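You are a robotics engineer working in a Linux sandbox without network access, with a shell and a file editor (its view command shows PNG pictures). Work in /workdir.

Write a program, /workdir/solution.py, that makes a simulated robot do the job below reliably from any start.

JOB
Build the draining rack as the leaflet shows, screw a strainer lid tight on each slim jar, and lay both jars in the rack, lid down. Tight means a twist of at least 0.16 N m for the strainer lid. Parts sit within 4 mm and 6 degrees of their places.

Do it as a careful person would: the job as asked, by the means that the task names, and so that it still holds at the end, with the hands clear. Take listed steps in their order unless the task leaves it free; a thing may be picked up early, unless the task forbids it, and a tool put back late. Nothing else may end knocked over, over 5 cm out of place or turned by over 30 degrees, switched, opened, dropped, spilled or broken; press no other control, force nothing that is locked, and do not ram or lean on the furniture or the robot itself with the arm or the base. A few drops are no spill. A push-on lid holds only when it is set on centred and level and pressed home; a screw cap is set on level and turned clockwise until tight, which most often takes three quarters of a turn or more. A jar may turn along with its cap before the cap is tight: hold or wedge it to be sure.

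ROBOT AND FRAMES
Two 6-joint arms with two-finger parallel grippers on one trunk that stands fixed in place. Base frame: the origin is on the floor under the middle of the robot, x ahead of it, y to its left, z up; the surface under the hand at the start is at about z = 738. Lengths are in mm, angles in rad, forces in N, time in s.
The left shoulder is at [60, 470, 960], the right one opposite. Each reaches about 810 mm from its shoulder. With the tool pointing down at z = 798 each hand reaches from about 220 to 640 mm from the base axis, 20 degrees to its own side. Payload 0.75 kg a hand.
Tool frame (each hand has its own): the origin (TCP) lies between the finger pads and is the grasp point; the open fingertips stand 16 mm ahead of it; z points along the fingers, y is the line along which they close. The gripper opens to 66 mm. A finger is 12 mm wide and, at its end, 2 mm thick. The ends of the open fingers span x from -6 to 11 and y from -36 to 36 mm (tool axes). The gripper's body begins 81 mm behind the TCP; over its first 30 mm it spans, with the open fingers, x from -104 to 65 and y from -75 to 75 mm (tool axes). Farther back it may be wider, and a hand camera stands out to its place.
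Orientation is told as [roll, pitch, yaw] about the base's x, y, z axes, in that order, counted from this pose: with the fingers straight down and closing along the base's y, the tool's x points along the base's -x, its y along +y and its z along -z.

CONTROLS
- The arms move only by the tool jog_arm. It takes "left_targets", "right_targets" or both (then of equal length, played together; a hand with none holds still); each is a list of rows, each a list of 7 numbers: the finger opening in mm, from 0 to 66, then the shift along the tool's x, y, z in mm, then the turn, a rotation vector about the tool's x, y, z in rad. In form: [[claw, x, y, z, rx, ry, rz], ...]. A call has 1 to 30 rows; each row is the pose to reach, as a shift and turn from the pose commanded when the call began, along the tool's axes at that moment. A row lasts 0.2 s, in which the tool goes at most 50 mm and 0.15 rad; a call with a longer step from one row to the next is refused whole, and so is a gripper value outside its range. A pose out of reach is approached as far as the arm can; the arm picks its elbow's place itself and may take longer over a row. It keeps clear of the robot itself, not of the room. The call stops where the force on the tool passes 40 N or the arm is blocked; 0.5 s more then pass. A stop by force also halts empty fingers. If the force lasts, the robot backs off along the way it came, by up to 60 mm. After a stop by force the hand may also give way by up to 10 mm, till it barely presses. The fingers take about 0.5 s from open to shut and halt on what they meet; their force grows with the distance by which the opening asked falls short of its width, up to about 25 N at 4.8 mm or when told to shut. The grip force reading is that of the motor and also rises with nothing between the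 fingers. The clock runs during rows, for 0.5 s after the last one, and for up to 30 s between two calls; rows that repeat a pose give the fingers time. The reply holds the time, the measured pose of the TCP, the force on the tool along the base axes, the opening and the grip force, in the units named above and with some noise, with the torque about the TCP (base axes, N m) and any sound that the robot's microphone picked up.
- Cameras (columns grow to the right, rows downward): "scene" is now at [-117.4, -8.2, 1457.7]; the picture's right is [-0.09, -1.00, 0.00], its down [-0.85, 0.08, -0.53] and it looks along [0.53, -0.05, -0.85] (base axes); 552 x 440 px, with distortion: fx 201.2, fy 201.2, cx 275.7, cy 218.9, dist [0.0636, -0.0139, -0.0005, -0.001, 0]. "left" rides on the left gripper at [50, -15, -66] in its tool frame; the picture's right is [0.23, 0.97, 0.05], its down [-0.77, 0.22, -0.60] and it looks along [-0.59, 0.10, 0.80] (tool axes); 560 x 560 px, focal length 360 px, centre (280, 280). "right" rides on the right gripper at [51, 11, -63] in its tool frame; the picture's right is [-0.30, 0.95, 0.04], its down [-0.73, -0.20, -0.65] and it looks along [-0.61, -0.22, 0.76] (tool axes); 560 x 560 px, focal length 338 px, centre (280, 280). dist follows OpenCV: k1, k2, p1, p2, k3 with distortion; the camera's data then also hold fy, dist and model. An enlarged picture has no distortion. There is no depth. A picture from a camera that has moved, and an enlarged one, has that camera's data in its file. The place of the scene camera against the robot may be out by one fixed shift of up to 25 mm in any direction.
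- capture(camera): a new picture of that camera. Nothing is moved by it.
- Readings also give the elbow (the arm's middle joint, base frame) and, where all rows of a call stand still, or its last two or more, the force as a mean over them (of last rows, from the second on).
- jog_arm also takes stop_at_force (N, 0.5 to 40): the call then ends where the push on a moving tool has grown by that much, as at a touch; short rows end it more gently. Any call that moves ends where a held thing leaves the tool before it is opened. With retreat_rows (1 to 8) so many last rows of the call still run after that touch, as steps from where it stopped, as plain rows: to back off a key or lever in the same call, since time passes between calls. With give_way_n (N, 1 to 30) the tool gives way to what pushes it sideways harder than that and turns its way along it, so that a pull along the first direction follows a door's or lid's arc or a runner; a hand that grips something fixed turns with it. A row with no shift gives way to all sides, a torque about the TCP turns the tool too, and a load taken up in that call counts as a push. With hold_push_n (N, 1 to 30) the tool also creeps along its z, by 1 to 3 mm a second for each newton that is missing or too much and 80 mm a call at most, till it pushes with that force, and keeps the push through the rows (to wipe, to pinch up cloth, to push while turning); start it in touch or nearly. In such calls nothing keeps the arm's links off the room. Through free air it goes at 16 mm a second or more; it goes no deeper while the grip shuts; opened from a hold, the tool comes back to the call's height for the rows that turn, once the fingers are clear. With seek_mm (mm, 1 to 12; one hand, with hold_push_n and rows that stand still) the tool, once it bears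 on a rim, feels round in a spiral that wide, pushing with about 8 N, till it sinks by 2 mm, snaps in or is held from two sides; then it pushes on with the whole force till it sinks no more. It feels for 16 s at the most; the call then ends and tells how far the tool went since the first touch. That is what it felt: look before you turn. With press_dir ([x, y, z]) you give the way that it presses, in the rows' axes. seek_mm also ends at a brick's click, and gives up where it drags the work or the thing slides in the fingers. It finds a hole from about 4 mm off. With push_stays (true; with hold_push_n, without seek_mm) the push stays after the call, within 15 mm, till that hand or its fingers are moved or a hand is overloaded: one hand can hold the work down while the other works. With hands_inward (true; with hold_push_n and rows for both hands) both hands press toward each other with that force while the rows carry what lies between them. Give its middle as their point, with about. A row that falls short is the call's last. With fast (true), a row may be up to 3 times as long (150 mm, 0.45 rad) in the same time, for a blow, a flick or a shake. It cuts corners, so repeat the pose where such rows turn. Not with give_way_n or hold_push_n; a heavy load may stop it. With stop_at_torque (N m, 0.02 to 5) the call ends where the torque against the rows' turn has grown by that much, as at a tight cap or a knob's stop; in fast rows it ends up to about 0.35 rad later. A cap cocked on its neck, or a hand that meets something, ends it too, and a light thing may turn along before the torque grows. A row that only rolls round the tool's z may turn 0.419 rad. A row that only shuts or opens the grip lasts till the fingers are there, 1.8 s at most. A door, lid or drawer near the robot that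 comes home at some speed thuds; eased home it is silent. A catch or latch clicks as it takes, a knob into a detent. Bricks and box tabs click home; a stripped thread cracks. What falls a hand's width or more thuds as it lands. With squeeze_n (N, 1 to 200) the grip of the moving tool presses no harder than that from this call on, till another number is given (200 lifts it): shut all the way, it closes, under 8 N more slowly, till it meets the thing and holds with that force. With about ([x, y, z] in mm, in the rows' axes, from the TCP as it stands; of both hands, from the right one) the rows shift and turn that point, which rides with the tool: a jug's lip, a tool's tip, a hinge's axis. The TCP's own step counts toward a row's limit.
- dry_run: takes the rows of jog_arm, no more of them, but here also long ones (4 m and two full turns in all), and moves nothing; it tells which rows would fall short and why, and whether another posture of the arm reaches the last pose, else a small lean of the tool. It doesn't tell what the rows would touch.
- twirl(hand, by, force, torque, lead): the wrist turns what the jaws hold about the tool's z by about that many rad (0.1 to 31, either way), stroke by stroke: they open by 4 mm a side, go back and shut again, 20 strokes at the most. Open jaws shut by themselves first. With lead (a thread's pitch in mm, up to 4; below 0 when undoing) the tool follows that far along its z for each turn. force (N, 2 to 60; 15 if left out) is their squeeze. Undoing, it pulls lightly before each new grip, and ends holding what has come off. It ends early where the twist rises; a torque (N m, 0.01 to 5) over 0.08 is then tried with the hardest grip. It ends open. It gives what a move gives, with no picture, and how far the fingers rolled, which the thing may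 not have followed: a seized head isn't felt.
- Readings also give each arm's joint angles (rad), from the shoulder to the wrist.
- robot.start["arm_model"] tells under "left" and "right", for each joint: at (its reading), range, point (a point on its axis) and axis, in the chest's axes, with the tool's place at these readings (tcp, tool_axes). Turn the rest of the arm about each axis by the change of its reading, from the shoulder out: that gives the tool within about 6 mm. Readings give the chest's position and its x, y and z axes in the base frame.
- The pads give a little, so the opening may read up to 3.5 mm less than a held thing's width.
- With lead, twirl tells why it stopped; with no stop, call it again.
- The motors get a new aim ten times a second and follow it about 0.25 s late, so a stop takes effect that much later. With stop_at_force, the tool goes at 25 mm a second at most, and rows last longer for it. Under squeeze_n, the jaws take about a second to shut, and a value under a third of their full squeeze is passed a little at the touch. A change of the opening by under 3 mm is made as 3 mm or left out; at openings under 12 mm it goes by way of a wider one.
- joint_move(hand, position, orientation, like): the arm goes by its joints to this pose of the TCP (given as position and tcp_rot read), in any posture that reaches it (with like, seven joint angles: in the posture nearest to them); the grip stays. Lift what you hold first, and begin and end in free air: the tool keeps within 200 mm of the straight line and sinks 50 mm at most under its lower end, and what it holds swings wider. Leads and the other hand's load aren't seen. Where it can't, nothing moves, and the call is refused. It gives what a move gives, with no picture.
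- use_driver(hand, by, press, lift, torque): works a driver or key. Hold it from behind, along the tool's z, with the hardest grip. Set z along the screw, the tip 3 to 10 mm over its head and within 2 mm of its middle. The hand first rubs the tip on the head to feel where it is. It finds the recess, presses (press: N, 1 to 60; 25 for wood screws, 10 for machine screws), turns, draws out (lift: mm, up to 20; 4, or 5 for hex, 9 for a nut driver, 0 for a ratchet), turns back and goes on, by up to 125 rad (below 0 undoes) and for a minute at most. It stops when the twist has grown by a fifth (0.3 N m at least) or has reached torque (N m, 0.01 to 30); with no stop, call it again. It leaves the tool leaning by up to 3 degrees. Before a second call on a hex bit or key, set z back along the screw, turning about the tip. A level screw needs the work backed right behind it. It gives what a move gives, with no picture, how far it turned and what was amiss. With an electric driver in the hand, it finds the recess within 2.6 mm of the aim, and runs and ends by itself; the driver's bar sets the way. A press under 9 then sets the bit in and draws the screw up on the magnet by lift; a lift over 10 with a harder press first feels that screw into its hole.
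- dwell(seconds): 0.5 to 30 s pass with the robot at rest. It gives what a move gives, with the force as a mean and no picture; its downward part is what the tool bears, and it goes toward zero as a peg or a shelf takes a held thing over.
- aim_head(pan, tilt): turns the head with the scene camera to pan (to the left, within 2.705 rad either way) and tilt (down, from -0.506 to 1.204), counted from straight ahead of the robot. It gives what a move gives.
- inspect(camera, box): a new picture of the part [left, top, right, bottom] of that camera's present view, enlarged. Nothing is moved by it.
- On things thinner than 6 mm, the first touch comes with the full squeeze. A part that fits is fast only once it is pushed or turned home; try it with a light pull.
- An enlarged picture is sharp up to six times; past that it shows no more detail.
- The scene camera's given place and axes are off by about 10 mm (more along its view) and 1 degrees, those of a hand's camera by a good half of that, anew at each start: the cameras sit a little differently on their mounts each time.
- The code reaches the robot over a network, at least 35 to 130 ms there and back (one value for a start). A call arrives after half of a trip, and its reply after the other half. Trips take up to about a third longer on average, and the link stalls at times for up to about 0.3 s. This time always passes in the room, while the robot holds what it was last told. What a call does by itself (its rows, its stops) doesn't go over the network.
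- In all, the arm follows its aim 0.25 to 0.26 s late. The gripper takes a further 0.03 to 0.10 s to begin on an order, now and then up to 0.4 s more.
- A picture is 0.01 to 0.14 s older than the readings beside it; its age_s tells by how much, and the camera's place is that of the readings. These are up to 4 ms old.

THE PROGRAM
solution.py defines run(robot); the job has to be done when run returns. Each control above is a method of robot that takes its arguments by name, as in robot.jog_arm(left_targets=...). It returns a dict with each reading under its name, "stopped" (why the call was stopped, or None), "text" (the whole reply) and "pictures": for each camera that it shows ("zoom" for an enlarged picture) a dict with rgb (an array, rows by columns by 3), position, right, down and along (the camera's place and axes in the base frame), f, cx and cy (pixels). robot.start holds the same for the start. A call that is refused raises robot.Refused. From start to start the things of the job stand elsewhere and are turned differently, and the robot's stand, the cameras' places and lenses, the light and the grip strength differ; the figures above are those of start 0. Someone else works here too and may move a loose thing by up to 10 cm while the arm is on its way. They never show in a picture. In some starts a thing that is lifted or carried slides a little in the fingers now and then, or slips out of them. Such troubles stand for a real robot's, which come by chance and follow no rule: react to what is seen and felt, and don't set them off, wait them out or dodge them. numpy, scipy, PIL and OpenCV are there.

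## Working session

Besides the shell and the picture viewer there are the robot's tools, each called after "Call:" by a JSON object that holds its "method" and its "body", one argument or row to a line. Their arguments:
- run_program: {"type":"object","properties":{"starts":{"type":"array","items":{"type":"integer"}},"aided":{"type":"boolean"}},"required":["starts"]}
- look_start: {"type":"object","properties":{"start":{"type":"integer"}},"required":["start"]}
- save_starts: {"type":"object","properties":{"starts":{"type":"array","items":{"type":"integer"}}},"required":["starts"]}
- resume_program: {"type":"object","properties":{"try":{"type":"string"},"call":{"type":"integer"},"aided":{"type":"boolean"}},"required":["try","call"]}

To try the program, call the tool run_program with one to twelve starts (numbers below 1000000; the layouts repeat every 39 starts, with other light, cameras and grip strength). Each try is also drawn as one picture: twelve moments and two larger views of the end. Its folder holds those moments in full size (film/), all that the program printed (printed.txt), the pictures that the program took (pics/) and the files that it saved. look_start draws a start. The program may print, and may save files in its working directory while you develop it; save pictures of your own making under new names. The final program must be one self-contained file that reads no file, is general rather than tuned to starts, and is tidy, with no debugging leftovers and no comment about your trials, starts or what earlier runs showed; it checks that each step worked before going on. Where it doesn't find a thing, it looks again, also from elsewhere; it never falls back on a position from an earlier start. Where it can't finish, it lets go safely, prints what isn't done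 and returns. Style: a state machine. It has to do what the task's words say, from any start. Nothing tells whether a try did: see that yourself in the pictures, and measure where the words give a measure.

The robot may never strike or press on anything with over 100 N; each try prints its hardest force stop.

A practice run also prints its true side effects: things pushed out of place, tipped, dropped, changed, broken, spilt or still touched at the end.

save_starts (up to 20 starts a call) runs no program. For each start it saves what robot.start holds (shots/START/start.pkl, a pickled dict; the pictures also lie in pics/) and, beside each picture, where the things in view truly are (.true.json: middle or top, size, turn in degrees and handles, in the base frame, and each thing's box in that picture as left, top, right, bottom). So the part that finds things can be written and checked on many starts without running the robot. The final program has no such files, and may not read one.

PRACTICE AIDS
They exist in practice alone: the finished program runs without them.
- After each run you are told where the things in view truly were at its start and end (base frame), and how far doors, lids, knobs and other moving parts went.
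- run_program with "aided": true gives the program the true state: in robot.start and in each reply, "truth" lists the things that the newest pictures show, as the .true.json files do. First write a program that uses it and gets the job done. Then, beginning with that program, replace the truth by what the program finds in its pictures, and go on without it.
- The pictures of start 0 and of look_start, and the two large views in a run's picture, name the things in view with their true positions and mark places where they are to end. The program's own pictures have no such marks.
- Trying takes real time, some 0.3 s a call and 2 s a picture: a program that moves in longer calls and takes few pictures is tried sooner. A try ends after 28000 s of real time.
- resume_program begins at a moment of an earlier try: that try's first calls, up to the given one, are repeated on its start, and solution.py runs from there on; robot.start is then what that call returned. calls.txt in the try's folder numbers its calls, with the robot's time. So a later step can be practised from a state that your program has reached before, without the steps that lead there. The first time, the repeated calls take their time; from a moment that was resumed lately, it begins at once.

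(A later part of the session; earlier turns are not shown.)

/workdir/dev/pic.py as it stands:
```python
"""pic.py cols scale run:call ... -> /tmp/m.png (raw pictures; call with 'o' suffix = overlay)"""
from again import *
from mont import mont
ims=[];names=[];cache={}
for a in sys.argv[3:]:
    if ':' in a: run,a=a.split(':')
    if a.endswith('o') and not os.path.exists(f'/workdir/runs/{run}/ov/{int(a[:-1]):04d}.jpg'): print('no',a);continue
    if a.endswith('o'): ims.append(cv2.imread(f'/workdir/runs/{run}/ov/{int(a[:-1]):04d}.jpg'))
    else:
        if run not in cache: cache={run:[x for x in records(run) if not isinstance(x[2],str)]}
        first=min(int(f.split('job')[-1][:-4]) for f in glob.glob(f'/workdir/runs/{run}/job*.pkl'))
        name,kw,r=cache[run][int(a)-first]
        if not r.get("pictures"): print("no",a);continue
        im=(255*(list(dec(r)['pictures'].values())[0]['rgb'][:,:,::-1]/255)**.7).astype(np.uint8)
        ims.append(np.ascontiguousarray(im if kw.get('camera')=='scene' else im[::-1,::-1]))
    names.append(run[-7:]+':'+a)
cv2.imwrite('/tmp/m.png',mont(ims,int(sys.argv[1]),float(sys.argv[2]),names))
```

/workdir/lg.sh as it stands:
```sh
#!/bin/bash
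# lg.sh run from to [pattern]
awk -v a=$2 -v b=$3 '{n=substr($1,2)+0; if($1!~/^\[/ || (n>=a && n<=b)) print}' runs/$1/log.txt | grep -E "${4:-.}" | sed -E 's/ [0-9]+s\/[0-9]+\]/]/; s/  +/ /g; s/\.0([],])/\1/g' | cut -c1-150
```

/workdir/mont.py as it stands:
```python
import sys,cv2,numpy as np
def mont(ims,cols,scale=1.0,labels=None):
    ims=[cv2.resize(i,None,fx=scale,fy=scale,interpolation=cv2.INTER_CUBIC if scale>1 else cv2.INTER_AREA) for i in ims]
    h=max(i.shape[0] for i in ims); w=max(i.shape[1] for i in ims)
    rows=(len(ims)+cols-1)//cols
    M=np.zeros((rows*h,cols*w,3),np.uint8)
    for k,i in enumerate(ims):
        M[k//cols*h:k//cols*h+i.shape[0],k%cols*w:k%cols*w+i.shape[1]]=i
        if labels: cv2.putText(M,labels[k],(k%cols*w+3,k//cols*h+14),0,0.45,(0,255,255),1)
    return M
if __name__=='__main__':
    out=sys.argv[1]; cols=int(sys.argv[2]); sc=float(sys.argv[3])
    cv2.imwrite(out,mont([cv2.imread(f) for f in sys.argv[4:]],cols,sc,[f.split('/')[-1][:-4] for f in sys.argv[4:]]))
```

View /tmp/m.png

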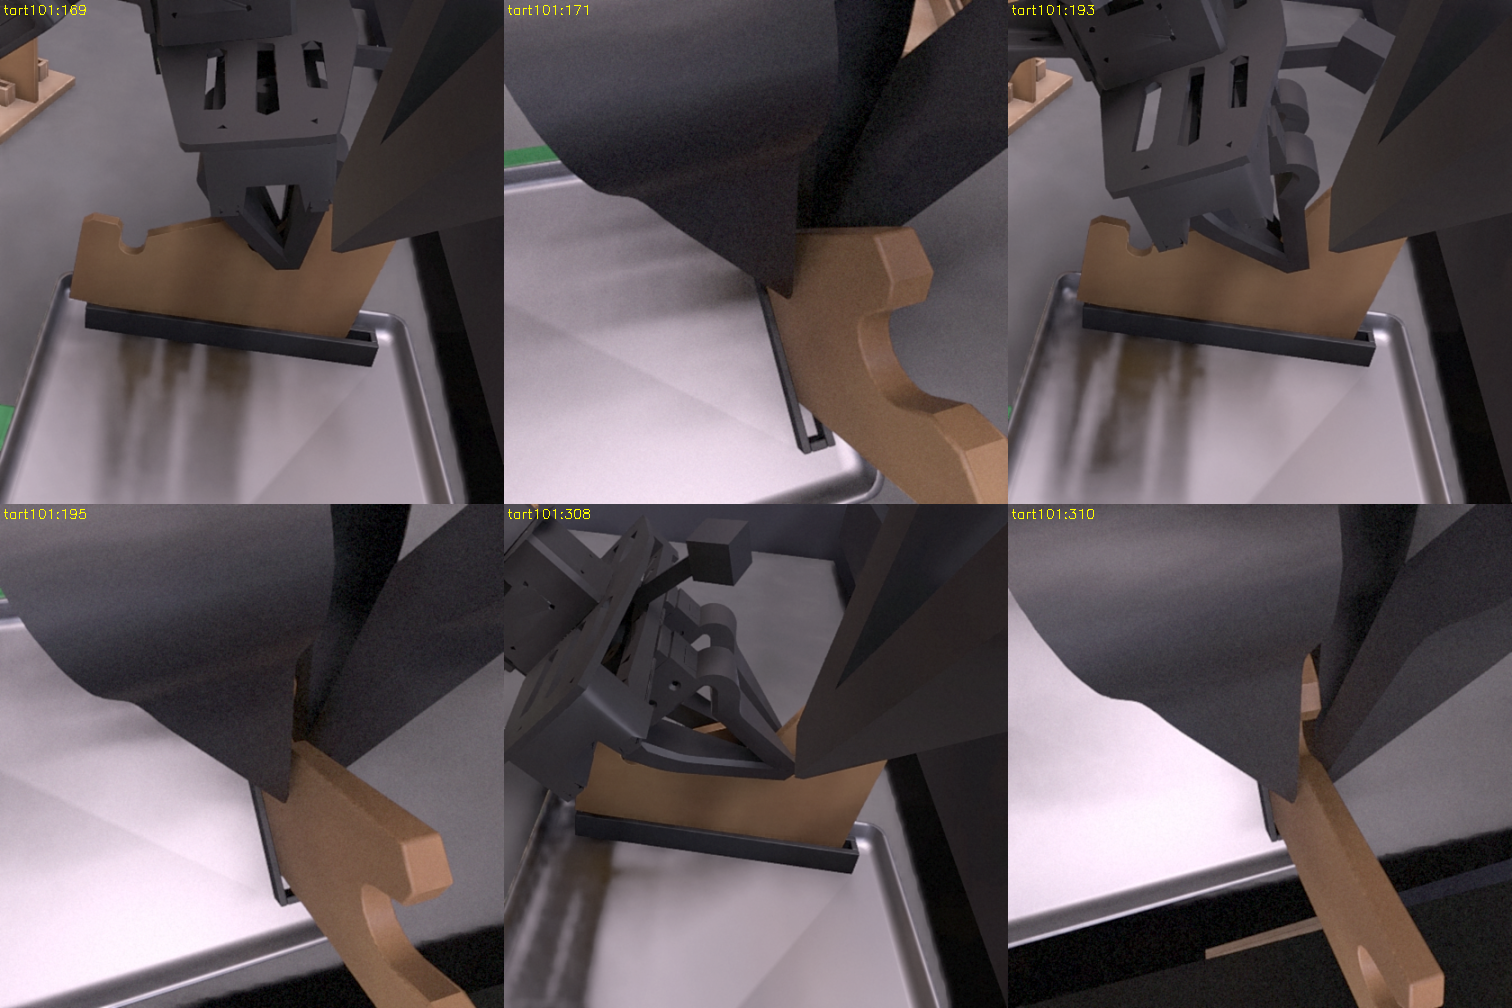

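```bash
cd /workdir && ./lg.sh 039_start101 107 172 '.' | head -130; ls runs/039_start101 | grep -v job
```

```text
[107] match scene base n=484 q=0.91 s=2.7 [ 7.23 -3.48 0.52 0.05 -0.08 -6.15]
[107] match right base n=37 q=0.85 s=0.7 [-0.14 -0.51 0.17 -0.05 0.03 -0. ]
[107] SHIFTED base [ 7.1 -3.5 0.5 0. -0.1 -6.1]
[109] carried base [343, -136, 741] -> [346, -105, 742] 86.0 1
[110] match scene base n=619 q=0.92 s=1.8 [ 3.57 -3.6 0.61 -0.28 0.16 -2.73]
[110] match right base n=37 q=0.71 s=0.5 [-0.26 -0.3 0.03 -0.07 0.04 0.07]
[110] match right base n=34 q=0.70 s=0.7 [ 2.32 -2.77 0.38 -0.1 0.02 -1.73]
[110] match scene base n=621 q=0.92 s=1.2 [ 1.49 -1.02 0.47 -0.25 0.12 -1.02]
[110] match right base n=425 q=0.65 s=1.5 [ 1.96 -2.32 1.57 -0.08 0.21 -2.63]
[110] match scene base n=540 q=0.69 s=0.7 [ 0.71 -0.62 -0.02 -0.05 0.04 -0.16]
[110] match right base n=37 q=0.69 s=4.1 [ -0.13 -29.09 0.73 -0.2 -0.07 0.48]
[110] match scene base n=619 q=0.92 s=2.5 [ 4.22 -5.64 0.4 -0.23 0.13 -3.34]
[110] SHIFTED base [ 3.5 -3.6 0.5 -0.3 0.2 -2.7]
[112] carried base [346, -105, 742] -> [327, -82, 741] 98.0 0
[113] match scene base n=710 q=0.93 s=1.2 [-3.11 2.84 -0.19 -0. -0.06 2.56]
[113] match right base n=37 q=0.71 s=0.5 [-0.38 0.11 -0.09 0.04 0.05 -0.01]
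[113] SHIFTED base [-3.1 2.8 -0.2 0. -0.1 2.6]
[115] carried base [327, -82, 741] -> [291, -63, 741] 98.0 0
[116] match scene base n=542 q=0.80 s=4.2 [-11.2 0.62 0.22 -0.07 0.1 10.52]
[116] match right base n=463 q=0.73 s=1.6 [ 1.26 0.16 0.18 -0.09 -0.24 0.24]
[116] SHIFTED base [-11. 0.7 0.1 -0. 0. 10.5]
[118] carried base [291, -63, 741] -> [277, -54, 741] 93.0 0
[119] match scene base n=508 q=0.81 s=1.0 [-1.18 -0.66 0.04 -0.03 0.19 2.55]
[119] match right base n=473 q=0.75 s=1.1 [-1.06 0.09 -0.34 0.04 0.14 -0.01]
[123] match scene base n=601 q=0.75 s=0.2 [-0.05 0.08 0.04 0. 0.02 0.03]
[123] STATE check
[126] match scene base n=313 q=0.77 s=0.3 [ 0.05 0.2 -0.04 -0. 0.01 -0.01]
[126] match scene lid n=0 q=0.00 s=0.0 [0. 0. 0. 0. 0. 0.]
[126] match scene lid n=0 q=0.00 s=0.0 [0. 0. 0. 0. 0. 0.]
[126] match scene rail n=143 q=0.83 s=0.2 [ 0.06 0.03 -0.08 0. -0.05 -0.22]
[126] match scene rail n=139 q=0.81 s=0.1 [ 0.05 -0.02 0.04 0. -0.02 -0.07]
[126] match scene rail n=148 q=0.81 s=0.4 [ 0.08 -0.04 -0.3 -0. 0.19 -0.17]
[126] match scene side n=20 q=0.76 s=0.8 [-0.67 -0.14 0.21 0. 0.33 0.17]
[126] match scene side n=16 q=0.93 s=0.3 [-0.04 -0.2 0.2 0.01 0.12 0.01]
[126] match scene jar n=22 q=0.82 s=0.5 [ 0.13 -0.1 0.59 0.01 -0.01 0. ]
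[126] match scene jar n=0 q=0.00 s=0.0 [0. 0. 0. 0. 0. 0.]
[126] STATE take_side
[126] GRIP right side [ 503. -389. 58.] [ 0. 19. 63.] z [-0.2 0. -1. ] w 5 m 11.4
[129] match scene side n=81 q=0.96 s=1.6 [ 0.27 -0.23 0.47 0.25 -0.25 -0.06]
[129] match right side n=159 q=0.82 s=1.7 [-0.48 1.65 0.63 0.03 0.25 0.11]
[133] match scene side n=82 q=0.93 s=1.0 [ 0.1 0.19 0.02 0.11 -0.08 -0.01]
[133] match right side n=128 q=0.82 s=1.0 [-0.57 0.3 -0.14 -0.01 0.15 -0.05]
[136] match scene side n=45 q=0.79 s=1.6 [ 0.07 -0.03 0.04 -0.02 -0.1 0.03]
[136] match right side n=103 q=0.92 s=1.0 [-0.29 -0.8 0.52 -0.16 0.04 -0.02]
[140] carried side [502, -384, 791] -> [502, -383, 827] 76.0 0
[141] match scene side n=104 q=0.90 s=0.6 [ 0.01 -0.14 0.59 0.06 -0.33 -0.03]
[141] match right side n=112 q=0.80 s=1.0 [-0.28 -0.19 -0.1 -0.2 0.17 0.08]
[141] STATE slot_side
[146] carried side [502, -383, 827] -> [291, -142, 831] 94.0 7
[147] match left base n=386 q=0.56 s=0.5 [ 0.38 -0.65 -0.11 -0.03 -0.03 0.18]
[147] match scene base n=323 q=0.57 s=0.4 [ 0.01 0.08 0. -0. 0. -0.12]
[147] match right base n=218 q=0.56 s=0.3 [-0.4 -0.01 -0.26 0.01 0.05 -0.04]
[147] match left side n=174 q=0.85 s=2.4 [-0.99 0.5 -1.79 -0.42 0.14 -0.03]
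[147] match scene side n=62 q=0.87 s=1.5 [ 0.39 -0.49 0.2 -0.15 -0.21 0.14]
[147] match right side n=113 q=0.79 s=1.7 [ 0.03 0.07 0.17 0.25 0.02 -0.01]
[150] carried side [291, -142, 831] -> [292, -143, 813] 94.0 7
[151] match left base n=381 q=0.59 s=0.4 [ 0.03 -0.11 -0.01 -0.01 -0. 0.1 ]
[151] match scene base n=244 q=0.46 s=0.4 [-0.04 -0.1 0. 0. 0. -0.04]
[151] match right base n=186 q=0.64 s=0.4 [-0.18 -0.18 -0.09 -0.02 0.01 -0. ]
[151] match left side n=179 q=0.89 s=1.5 [-0.38 -0.08 -0.83 -0.07 -0.03 -0.08]
[151] match scene side n=59 q=0.86 s=1.0 [ 0.07 0.02 0.07 -0.02 0.01 0.18]
[151] match right side n=116 q=0.80 s=1.1 [0.03 0.08 0.25 0.1 0. 0.04]
[151] FOOT_OFFSETS [-0.78 -8.2 15.95 -0.07 -7.19 31.93] lean -1.0
[154] carried side [292, -143, 813] -> [291, -143, 801] 93.0 7
[155] match left base n=281 q=0.64 s=1.0 [ 0.27 0.03 -0.02 0. -0. -0. ]
[155] match scene base n=167 q=0.59 s=1.1 [-0.21 -0.05 -0. 0. 0. -0.06]
[155] match right base n=180 q=0.79 s=0.7 [-0.42 -0.02 -0.2 0.01 0.06 0.01]
[155] match left side n=137 q=0.84 s=1.4 [-0.34 0.12 -0.48 0.18 -0.08 -0.06]
[155] match scene side n=22 q=0.83 s=1.1 [ 0.09 -0.08 0.02 -0.16 -0.09 0.08]
[155] match right side n=78 q=0.89 s=0.4 [ 0.02 0.05 0.09 0.04 -0.01 0.01]
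[155] FOOT_OFFSETS [-0.36 -7.96 4.32 0.2 -7.01 19.88] lean -0.9
[158] carried side [291, -143, 801] -> [286, -143, 799] 93.0 7
[159] match left base n=256 q=0.66 s=1.4 [ 0.33 0.04 -0.06 -0. -0. -0.13]
[159] match scene base n=126 q=0.54 s=1.1 [-0.14 0.1 -0. -0. 0. 0.08]
[159] match right base n=102 q=0.77 s=0.7 [ 0.26 0.07 0.1 -0.02 -0.03 0.07]
[159] match left side n=134 q=0.83 s=1.3 [-0.28 -0.05 -0.08 0.11 -0.04 -0. ]
[159] match scene side n=19 q=0.80 s=0.7 [ 0. 0.01 -0.01 -0.08 -0.03 0.05]
[159] match right side n=77 q=0.93 s=0.5 [-0.02 0.09 -0.05 0.02 0.02 -0.02]
[159] FOOT_OFFSETS [ 0.54 -2.48 2.57 0.83 -1.56 17.96] lean -0.8
[162] carried side [286, -143, 799] -> [285, -143, 796] 94.0 7
[163] match left base n=261 q=0.58 s=1.1 [ 0.25 0.01 -0.05 0. 0.01 0.07]
[163] match scene base n=122 q=0.53 s=1.2 [-0.16 0.15 -0.01 -0. -0. 0.02]
[163] match right base n=94 q=0.83 s=0.9 [-0.43 0.64 -0.26 0.1 0.09 -0. ]
[163] match left side n=113 q=0.76 s=7.3 [-0.28 -2.33 1.92 -2.99 0.17 -0.21]
[163] match scene side n=22 q=0.61 s=2.6 [ 0.16 -0.9 0.17 -1.09 -0.12 0.05]
[163] match right side n=90 q=0.42 s=3.8 [ 0.02 0.47 0.1 -0.62 -0.02 -0.03]
[163] match right side n=94 q=0.90 s=0.6 [ 0.26 -4.37 2.45 -4.56 -0.26 -0.24]
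[163] match left side n=119 q=0.85 s=1.8 [-1. 1.45 -0.79 0.6 0.52 -0.1 ]
[163] match scene side n=23 q=0.83 s=1.1 [ 0.34 -0.1 0.18 -0.06 -0.28 0.03]
[163] match right side n=97 q=0.88 s=2.8 [ 0.01 -4.86 14.03 -4.25 0.07 -0.02]
[163] match left side n=117 q=0.85 s=1.6 [-0.46 0.93 -0.29 0.27 0.13 -0.21]
[163] match scene side n=22 q=0.85 s=1.0 [ 0.24 -0.07 0.11 -0.03 -0.23 -0. ]
[163] match right side n=139 q=0.25 s=3.0 [ 0.1 -5.31 15.72 -3.38 0.03 0.26]
[163] match left side n=120 q=0.32 s=1.8 [ 0.04 -6.8 3.88 -3.7 -0.01 0.02]
[163] match scene side n=23 q=0.87 s=4.8 [ 1.15 -5.15 23.95 -2.6 -0.89 0.57]
[163] SLID side [-0.1 -3.7 2. -4.1 -0. -0.2]
[163] FOOT_OFFSETS [ 0.25 -3.38 -1.15 0.44 -2.24 15.87] lean -1.0
[166] carried side [285, -143, 796] -> [283, -143, 798] 94.0 7
[167] match left base n=255 q=0.59 s=0.4 [ 0.01 -0.01 -0.03 -0. 0.01 -0.13]
[167] match scene base n=147 q=0.60 s=1.5 [-0.21 -0.01 -0.01 -0. -0. 0.02]
[167] match right base n=123 q=0.83 s=0.5 [ 0.03 0.11 0.01 -0.01 0.01 0.1 ]
[167] match left side n=124 q=0.83 s=1.2 [-0.09 0.09 -0.45 0.24 -0.09 -0. ]
[167] match scene side n=24 q=0.83 s=1.8 [ 0.27 -0.1 0.11 -0.14 -0.25 0.06]
[167] match right side n=95 q=0.87 s=0.8 [ 0.03 0.04 0.17 -0.03 -0.01 0.05]
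[167] FOOT_OFFSETS [-0.03 -0.53 1.92 0.54 0.38 17.2 ] lean -0.7
[171] match left base n=265 q=0.55 s=0.8 [ 0.16 0.09 -0.05 0.01 0.01 0.08]
[171] match scene base n=120 q=0.59 s=0.6 [-0.07 0.03 -0. 0. -0. -0.03]
[171] match right base n=81 q=0.91 s=0.4 [-0.12 0.21 -0.07 0.04 0.02 -0.04]
[171] match left side n=110 q=0.78 s=7.8 [-0.3 -2.77 2.08 -3.22 0.15 -0.22]
[171] match scene side n=27 q=0.80 s=5.4 [ 0.3 -1.39 0.16 -2.14 -0.3 0.06]
[171] match right side n=109 q=0.53 s=2.5 [-0.05 0.23 0.03 -0.29 0.06 -0.01]
[171] match right side n=110 q=0.89 s=0.7 [ 0.08 -4.17 2.7 -4.52 0.12 0.04]
[171] match left side n=117 q=0.86 s=1.3 [-0.81 0.94 -0.65 0.49 0.39 -0.12]
[171] match scene side n=28 q=0.81 s=2.0 [ 0.75 -0.23 0.39 -0.06 -0.57 -0.07]
[171] match right side n=110 q=0.89 s=2.9 [ 0.01 -5.12 14.32 -4.32 0.19 -0.08]
[171] match left side n=113 q=0.85 s=1.1 [-0.4 0.65 -0.34 0.29 0.17 -0.06]
[171] match scene side n=28 q=0.83 s=1.7 [ 0.5 -0.17 0.2 -0.07 -0.44 -0.07]
[171] match right side n=114 q=0.89 s=5.5 [ 0.26 -6.92 30.22 -4.49 0.18 -0.03]
[171] match left side n=113 q=0.86 s=1.4 [-0.47 0.81 -0.35 0.38 0.21 -0.07]
[171] match scene side n=27 q=0.84 s=1.9 [ 0.53 -0.18 0.23 -0.05 -0.46 -0.09]
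[171] SLID side [-0. -3.8 2.3 -4.3 -0. -0.2]
[171] FOOT_OFFSETS [ 0.25 -0.99 -0.78 0.76 0.1 15.86] lean -0.8
calls.txt
film
film.png
log.txt
ov
pics
printed.txt
rec.pkl
solution.py
```

```bash
cd /workdir && sed -n 110,371p src/60_scene.py
```

```text
    def other(self, arm):
        return self.left if arm is self.right else self.right

    def picture(self, arm, points=None, margin=15.0):
        """An enlarged picture round these points, by an arm's camera or (arm None) by the head's."""
        name, camera = (arm.hand, arm.camera) if arm else ('scene', self.head)
        lens = (arm or self).lens
        size = np.array(lens['rgb'].shape[1::-1], float)
        pixels = np.array([(0, 0), size])
        if points is not None:
            seen = apply(inverse(camera.place), points)
            depth = np.maximum(seen[:, 2:], 20.0)
            flat = np.vstack([seen[:, :2] / depth + s * margin / depth for s in (-1, 1)])
            if lens.get('dist') is not None:
                r2 = (flat ** 2).sum(axis=1, keepdims=True)
                flat = flat * (1 + lens['dist'][0] * r2 + lens['dist'][1] * r2 ** 2)
            pixels = np.clip(flat * lens['f'] + [lens['cx'], lens['cy']], 0, size)
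        half = size / 2 * np.clip((np.ptp(pixels, axis=0) / size).max(), 1 / 3 if arm else 1 / 6, 1)
        middle = np.clip((pixels.min(axis=0) + pixels.max(axis=0)) / 2, half, size - half)
        reply = self.robot.inspect(camera=name, box=np.round(np.r_[middle - half, middle + half]).astype(int).tolist())
        view = View(reply['pictures']['zoom'])
        view.arm, view.camera = arm, camera
        if arm:
            view.q = backward(arm.hand, view.told @ inverse(arm.mount))
            arm.tool.moved_to(view.q)
        return self.situate(view)

    def situate(self, view):
        """Notes where a view's camera now stands over the table, and which parts of the robot may hide things."""
        solids = [([PLATFORM], np.eye(4))]
        for arm in self.arms:
            solids += arm.fingers() if arm is view.arm else arm.limbs()
        view.place = inverse(self.table.place) @ view.camera.place
        view.robot = [(shape, inverse(view.camera.place) @ T) for shape, T in solids]
        return view

    def match(self, view, thing, slack=doubt(0, 0), sighted=None):
        """Seeks a thing's outline near its expected place, or where it was sighted."""
        guess, spread = sighted or self.belief.relative(thing, view.camera)
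        back = inverse(view.camera.place)
        others = [(other.shape, back @ other.place) for other in self.things if other is not thing]
        return Match(view, thing.shape, guess, spread + slack @ slack.T, self.situate(view).robot + others)

    def fit_in_turn(self, thing, views):
        """Seeks a thing in one picture after the other and takes each good match in as a measurement."""
        matches = []
        for view in views:
            match = self.match(view, thing)
            if match.good:
                self.belief.absorb(thing, view.camera, match.guess, match.information, match.pull)
            matches.append(match)
        return matches

    def fit(self, thing, views, slack):
        """Measures a thing; it is taken to have strayed, by about `slack`, only if all pictures together say so."""
        before = self.belief.snapshot()
        matches = self.fit_in_turn(thing, views)
        options = [(sum(match.merit for match in matches) + STRAY_MERIT, matches, self.belief.snapshot())]
        strays = [(0, np.zeros(6), slack)]
        if self.held(thing):  # a load mostly slides downward
            down = thing.about_parent(np.r_[thing.parent.place[2, :3] * (-1, 0, -1), 0, 0, 0])
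            strays += [(STRAY_MERIT / 2, way * down, np.c_[slack / 3, 5 * down]) for way in (12, 28)]
        elif thing.kind in LOOKALIKES and not self.rides(thing):
            strays += [(0, np.r_[sign * LOOKALIKES[thing.kind], 0, 0, 0], slack) for sign in (-1, 1)]
        for first, (merit, twist, deviations) in product([match.view for match in matches if match.doubtful], strays):
            self.belief.restore(before)
            thing.nudge(twist)
            thing.loosen(deviations)
            wider = self.fit_in_turn(thing, sorted(views, key=lambda view: view is not first))
            if wider[0].quality > 0.6 * wider[0].clarity and not wider[0].hidden:
                options.append((sum(match.merit for match in wider) + merit, wider, self.belief.snapshot()))
        _, matches, belief = max(options, key=lambda option: option[0])
        self.belief.restore(belief)
        return matches

    def look(self, thing, *cameras):
        """Measures a thing in new pictures by these cameras; gives the matches."""
        return self.fit(thing, [self.picture(camera, thing.corners, 25.0) for camera in cameras], self.slack(thing))

    def overview(self):
        """The head camera's pictures of the whole work place."""
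        z = self.table.at[2]
        return [self.picture(None, np.array([(250, y - 200, z), (250, y + 200, z), (720, y, z + 110)]), 0)
                for y in (-40, -370, 290)]

    def discover(self, kind, views, near=None):
        """Seeks the missing things of a kind anywhere in these views, or only near a point."""
        missing = [thing for thing in self.missing if thing.kind == kind]
        if not missing:
            return
        for view in views:
            camera = view.arm.tool.place_at(view.q) @ view.camera.T if view.arm else self.head.place
            view.place = inverse(self.table.place) @ camera
        known = [(thing.kind, inverse(self.table.place) @ thing.place) for thing in self.things]
        spots = SPOTS if near is None else SPOTS[np.linalg.norm(SPOTS[:, :2] - near[:2], axis=1) < 150]
        close = [view for view in views if view.arm]
        fallen = bool(close) and kind in FALLEN and any(thing.parent for thing in missing)
        found = dict(zip(missing, sightings(views, kind, len(missing), known, spots, fallen)))
        for thing, sighting in found.items():
            thing.put(self.table, sighting.T, thing.freedoms @ doubt(2, 3) if fallen else RESTING[kind])
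            self.regain(thing)
        if close:
            return self.review(close, found)
        spread = doubt(3, (0.5, 0.5, 2 * (kind not in ROUND))) ** 2
        for thing, seen in [(thing, inverse(self.head.place) @ thing.place) for thing in found]:
            match = self.match(most_central(views, thing.at), thing, sighted=(seen, spread))
            thing.loosen(doubt((40, 40, 0), 0))
            self.belief.absorb(thing, self.head, seen, match.information, match.pull)

    def discover_board(self, kind, views):
        """Seeks a board under the things that it carries; the jar board's holders are at the end away from them."""
        if self.all(kind) or not self.all(*BOARD_LOADS[kind]):
            return
        middle = np.median([thing.at for thing in self.all(*BOARD_LOADS[kind])], axis=0)
        self.discover(kind, views, middle)
        for board in self.all(kind):
            if apply(inverse(board.place), middle)[0] > 0:
                board.T = board.T @ pose(rot_z(np.pi))

    def recall(self, kind, *cameras):
        """Looks for the missing things of a kind where they were last seen."""
        for thing in [thing for thing in self.missing if thing.kind == kind and thing.parent]:
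            if confirmed(self.look(thing, *cameras)):
                self.regain(thing)

    def seek(self, kind, hint, views):
        """Goes over the table with the hands' cameras, from a hinted place on, until all things of a kind are found."""
        places = [hint, hint] + sorted(apply(self.table.place, SWEEP), key=lambda place: norm(place - hint))
        for place in places:
            self.stands.reverse()
            arm, place = self.left if place[1] > 0 else self.right, np.r_[place[:2], self.table.at[2] + 45]
            self.park(self.other(arm))
            close = self.go_round(arm, place, self.stands[-1], 310.0 if arm.load else 235.0)
            self.recall(kind, arm, None)
            self.discover(kind, close + [most_central(views, place)], place)
            if not any(thing.kind == kind for thing in self.missing):
                break

    def take_stock(self, views):
        """Looks whether the things still lie where they were; one that does not is missing from now on."""
        for thing in clearest_first(self.things):
            if self.held(thing) or self.covered(thing) or thing.kind in BOARD_LOADS:
                continue
            match = self.match(most_central(views, thing.at), thing, RESTING[thing.kind] / 3)
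            if not (match.good or match.hidden) and refuted(self.look(thing, None)):
                self.lose(thing)

    def find_fingers(self, arm):
        """Measures how the camera sits on the hand by the outline of the fingers."""
        shape = moved(FINGERS[-1], shift(y=-arm.width / 2)) + moved(FINGERS[1], shift(y=arm.width / 2))
        view = self.picture(arm)
        guess, spread = self.belief.relative(arm.tool, arm.camera)
        match = Match(view, shape, guess, spread)
        if match.quality > 0.7:
            self.belief.absorb(arm.tool, arm.camera, guess, 4 * match.information, 4 * match.pull)
        return match.quality > 0.7

    @property
    def breadth(self):
        """How far the arms may go to either side: a wall may stand beside the robot or a little beyond the boards."""
        return max([575.0] + [np.abs(board.corners[:, 1]).max() + 110 for board in self.all(*BOARD_LOADS)])

    def gaps(self, points, arm=None, but=()):
        """For each point the distance, up to an ample one, to the things, the fixtures and the other arm."""
        solids = [(PLATFORM, shift(x=8, z=10)), (LEAFLET_ZONE, np.eye(4))]
        solids += [(HAZE, shift(*thing.at[:2], self.table.at[2])) for thing in self.wanted if thing.parent]
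        for thing in self.things:
            if thing not in but and thing.parent is not (arm and arm.tool):
                solids += zip(thing.shape, repeat(thing.place))
        for other in self.arms:
            if arm and other is not arm and other not in but:
                solids += [(solid, T) for shape, T in other.limbs() for solid in shape]
        gaps = np.minimum(self.breadth - np.abs(points[..., 1]), AMPLE)
        for solid, T in solids:
            near = np.linalg.norm(points - apply(T, solid.centre), axis=-1) < solid.radius + AMPLE
            if near.any():
                gaps[near] = np.minimum(gaps[near], solid.gaps(T, points[near]))
        return gaps

    def room(self, arm, T, width=None, but=(), loaded=True):
        """How far the arm keeps from everything, the table included, when the tool has this pose."""
        points = arm.points(T, width, loaded)
        return min(self.gaps(points, arm, but).min(), points[:, 2].min() - self.table.at[2] + 10)

    def passable(self, arm, poses, width=None, but=(), margin=1.0):
        """How many of these tool poses the arm can take one after the other."""
        before = arm.tool.motor_angles(poses[0])
        for count, T in enumerate(poses):
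            q = arm.tool.motor_angles(T)
            awkward = joint_room(q) < 0.07 * margin or np.abs(q - before).max() > 1.5
            if awkward or self.room(arm, T, width, but) < 4 * margin:
                return count
            before = q
        return len(poses)

    def travel(self, arm, T, speed=35.0):
        """Takes the tool to a pose: straight up as far as needed, across by the joints, and straight down."""
        start, best, arm.claw = arm.place, None, 0.0 if arm.load else FULL_OPEN
        if self.room(arm, T) < -3:
            raise Trouble('something is in the way of the %s hand' % arm.hand)
        wanted = min(AMPLE, self.room(arm, start), self.room(arm, T)) - 3
        for rise in (0, 25, 50, 80, 110, 140, 180, 230):
            top = min(start[2, 3], T[2, 3]) + rise
            up, down = [arm.escape_path(end, shift(z=top - end[2, 3]) @ end, 25.0) if top > end[2, 3]
                        else [arm.tool.motor_angles(end)] for end in (start, T)]
            across = arm.swing_path(up[-1], down[-1], speed)
            poses = np.array([arm.tool.place_at(q) for q in up[-1:] + across])
            rooms = np.array([self.room(arm, each) for each in poses])
            from_ends = np.linalg.norm(poses[:, None, :3, 3] - poses[[0, -1], :3, 3], axis=2).min(axis=1)
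            needed = np.minimum(15 + from_ends / 10 if rise else max(wanted, 8) + from_ends / 3, AMPLE - 3)
            if best is None or rooms.min() > best[0] + 2 or (rooms >= needed).all():
                best = rooms.min(), up + across + down[::-1]
            if (rooms >= needed).all():
                break
        if best[0] < min(wanted, 5):
            raise Trouble('there is no free way for the %s hand' % arm.hand)
        arm.follow(best[1])

    def park(self, arm):
        sign = SIDE_SIGN[arm.hand]
        T = pose(rot_z(0.5 * sign) @ DOWN, (290, -460 * sign, self.table.at[2] + 270))
        if arm.miss(T) > 25:
            self.travel(arm, T, 45.0)
        arm.anchor()

    def viewpoint(self, arm, target, bearing, slope, distance):
        """The tool's pose from which its camera looks down at a target along this bearing."""
        sight = rot_z(bearing) @ rot_y(slope) @ EX
        R = rot_z(bearing) @ rot_y(slope - 65 * DEG) @ DOWN
        T = pose(R, target - distance * sight - R @ arm.mount[:3, 3])
        inward = [within_reach(arm.hand, shift(y=way * SIDE_SIGN[arm.hand]) @ T) for way in range(0, 300, 10)]
        return next((T for T in inward if np.abs(arm.points(T)[:, 1]).max() < self.breadth - AMPLE), inward[-1])

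    def watch(self, arm, target, inward, slope):
        """Brings a hand to where its camera sees the other one's work, as near as is safe."""
        for farther, distance in product((0, 15 * DEG), range(240, 400, 20)):
            T = self.viewpoint(arm, target, (inward + farther) * SIDE_SIGN[arm.hand], slope, distance)
            if arm.room(T) > 0 and self.room(arm, T @ shift(z=15), FULL_OPEN) > 28:
                return self.travel(arm, T, 45.0)

    def go_round(self, arm, target, stands, height=270.0):
        """Looks at a place from several sides, which also teaches the arm's errors; gives the views."""
        views = []
        for aside, slope in stands:
            bearing = heading(target - SHOULDERS[arm.hand]) + aside * SIDE_SIGN[arm.hand]
            self.travel(arm, self.viewpoint(arm, target, bearing, slope * DEG, height / np.sin(slope * DEG)), 45.0)
            views.append(self.picture(arm))
            self.review(views[-1:], self.things)
        return views

    def review(self, views, things):
        """Fits things in views that a hand has taken while nothing was moved."""
        for view in views:
            tool, now = view.arm.tool, view.arm.tool.q
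            tool.moved_to(view.q)
            for thing in clearest_first(things):
                if norm(thing.at - view.camera.at) < 520 and thing.kind not in BOARD_LOADS:
                    self.fit_in_turn(thing, [view])
            tool.moved_to(now)
```

```bash
cd /workdir && ls runs/039_start101/ov | head -5; ls runs/039_start101/ov | wc -l; ./py dev/pic.py 3 0.9 039_start101:169o 171o 170o 193o 195o 149o; sed -n 1,80p dev/again.py
```

```text
0010.jpg
0011.jpg
0013.jpg
0015.jpg
0017.jpg
226
no 169o
no 170o
no 193o
no 149o
"""offline replay of a recorded run: again(run[,from_call]) ; output in /tmp/w"""
import glob,pickle,sys,os
for f in sorted(glob.glob('/workdir/src/*.py'))+['/workdir/dev/harness.py']: exec(compile(open(f).read(),f,'exec'))
U=_U
class End(BaseException): pass
def records(run):
    out=[]
    with open(f'/workdir/runs/{run}/rec.pkl','rb') as f:
        while True:
            try: out.append(pickle.load(f))
            except EOFError: return out
def dec(r): return dict(r,pictures={k:dict(p,rgb=cv2.imdecode(p['rgb'],1)) for k,p in r['pictures'].items()}) if r.get('pictures') else r
class Tape:
    class Refused(Exception): pass
    def __init__(s,rec): s.start=dec(rec[0][2]);s.rec=rec[1:];s.until=10**9
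    def __getattr__(s,name):
        def g(**kw):
            if not s.rec or s.rec[0][0]!=name or Dev.n>=s.until or kw.get('camera')!=s.rec[0][1].get('camera'): raise End(f'{Dev.n} {name}')
            r=s.rec.pop(0)[2]
            if isinstance(r,str): raise s.Refused(r)
            return dec(r)
        return g
def load(run,n=0,until=10**9):
    Dev.offline=1;os.makedirs('/tmp/w/ov',exist_ok=True);os.chdir('/tmp/w');open('log.txt','w')
    t=Tape(records(run));t.until=until;first=min(int(f.split('job')[-1][:-4]) for f in glob.glob(f'/workdir/runs/{run}/job*.pkl'))
    robot=Spy(t);k=n-first
    while k:
        r=t.rec.pop(0);k-=not isinstance(r[2],str)
        if isinstance(r[2],dict) and r[2].get('truth') and r[1].get('camera')=='scene': Dev.truth=r[2]['truth']
    u=_U(open(f'/workdir/runs/{run}/job{n}.pkl','rb'));u.robot=robot;Dev.n=n
    Dev.job,state=u.load();Dev.job.scene.tried=getattr(Dev.job.scene,'tried',[]);return Dev.job,state
def again(run,n=0,until=10**9):
    job,state=load(run,n,until);Dev.job=job
    try: job.run(state)
    except End as e: print('tape ends',e)
    return job
if __name__=='__main__': again(sys.argv[1],*map(int,sys.argv[2:]))
```

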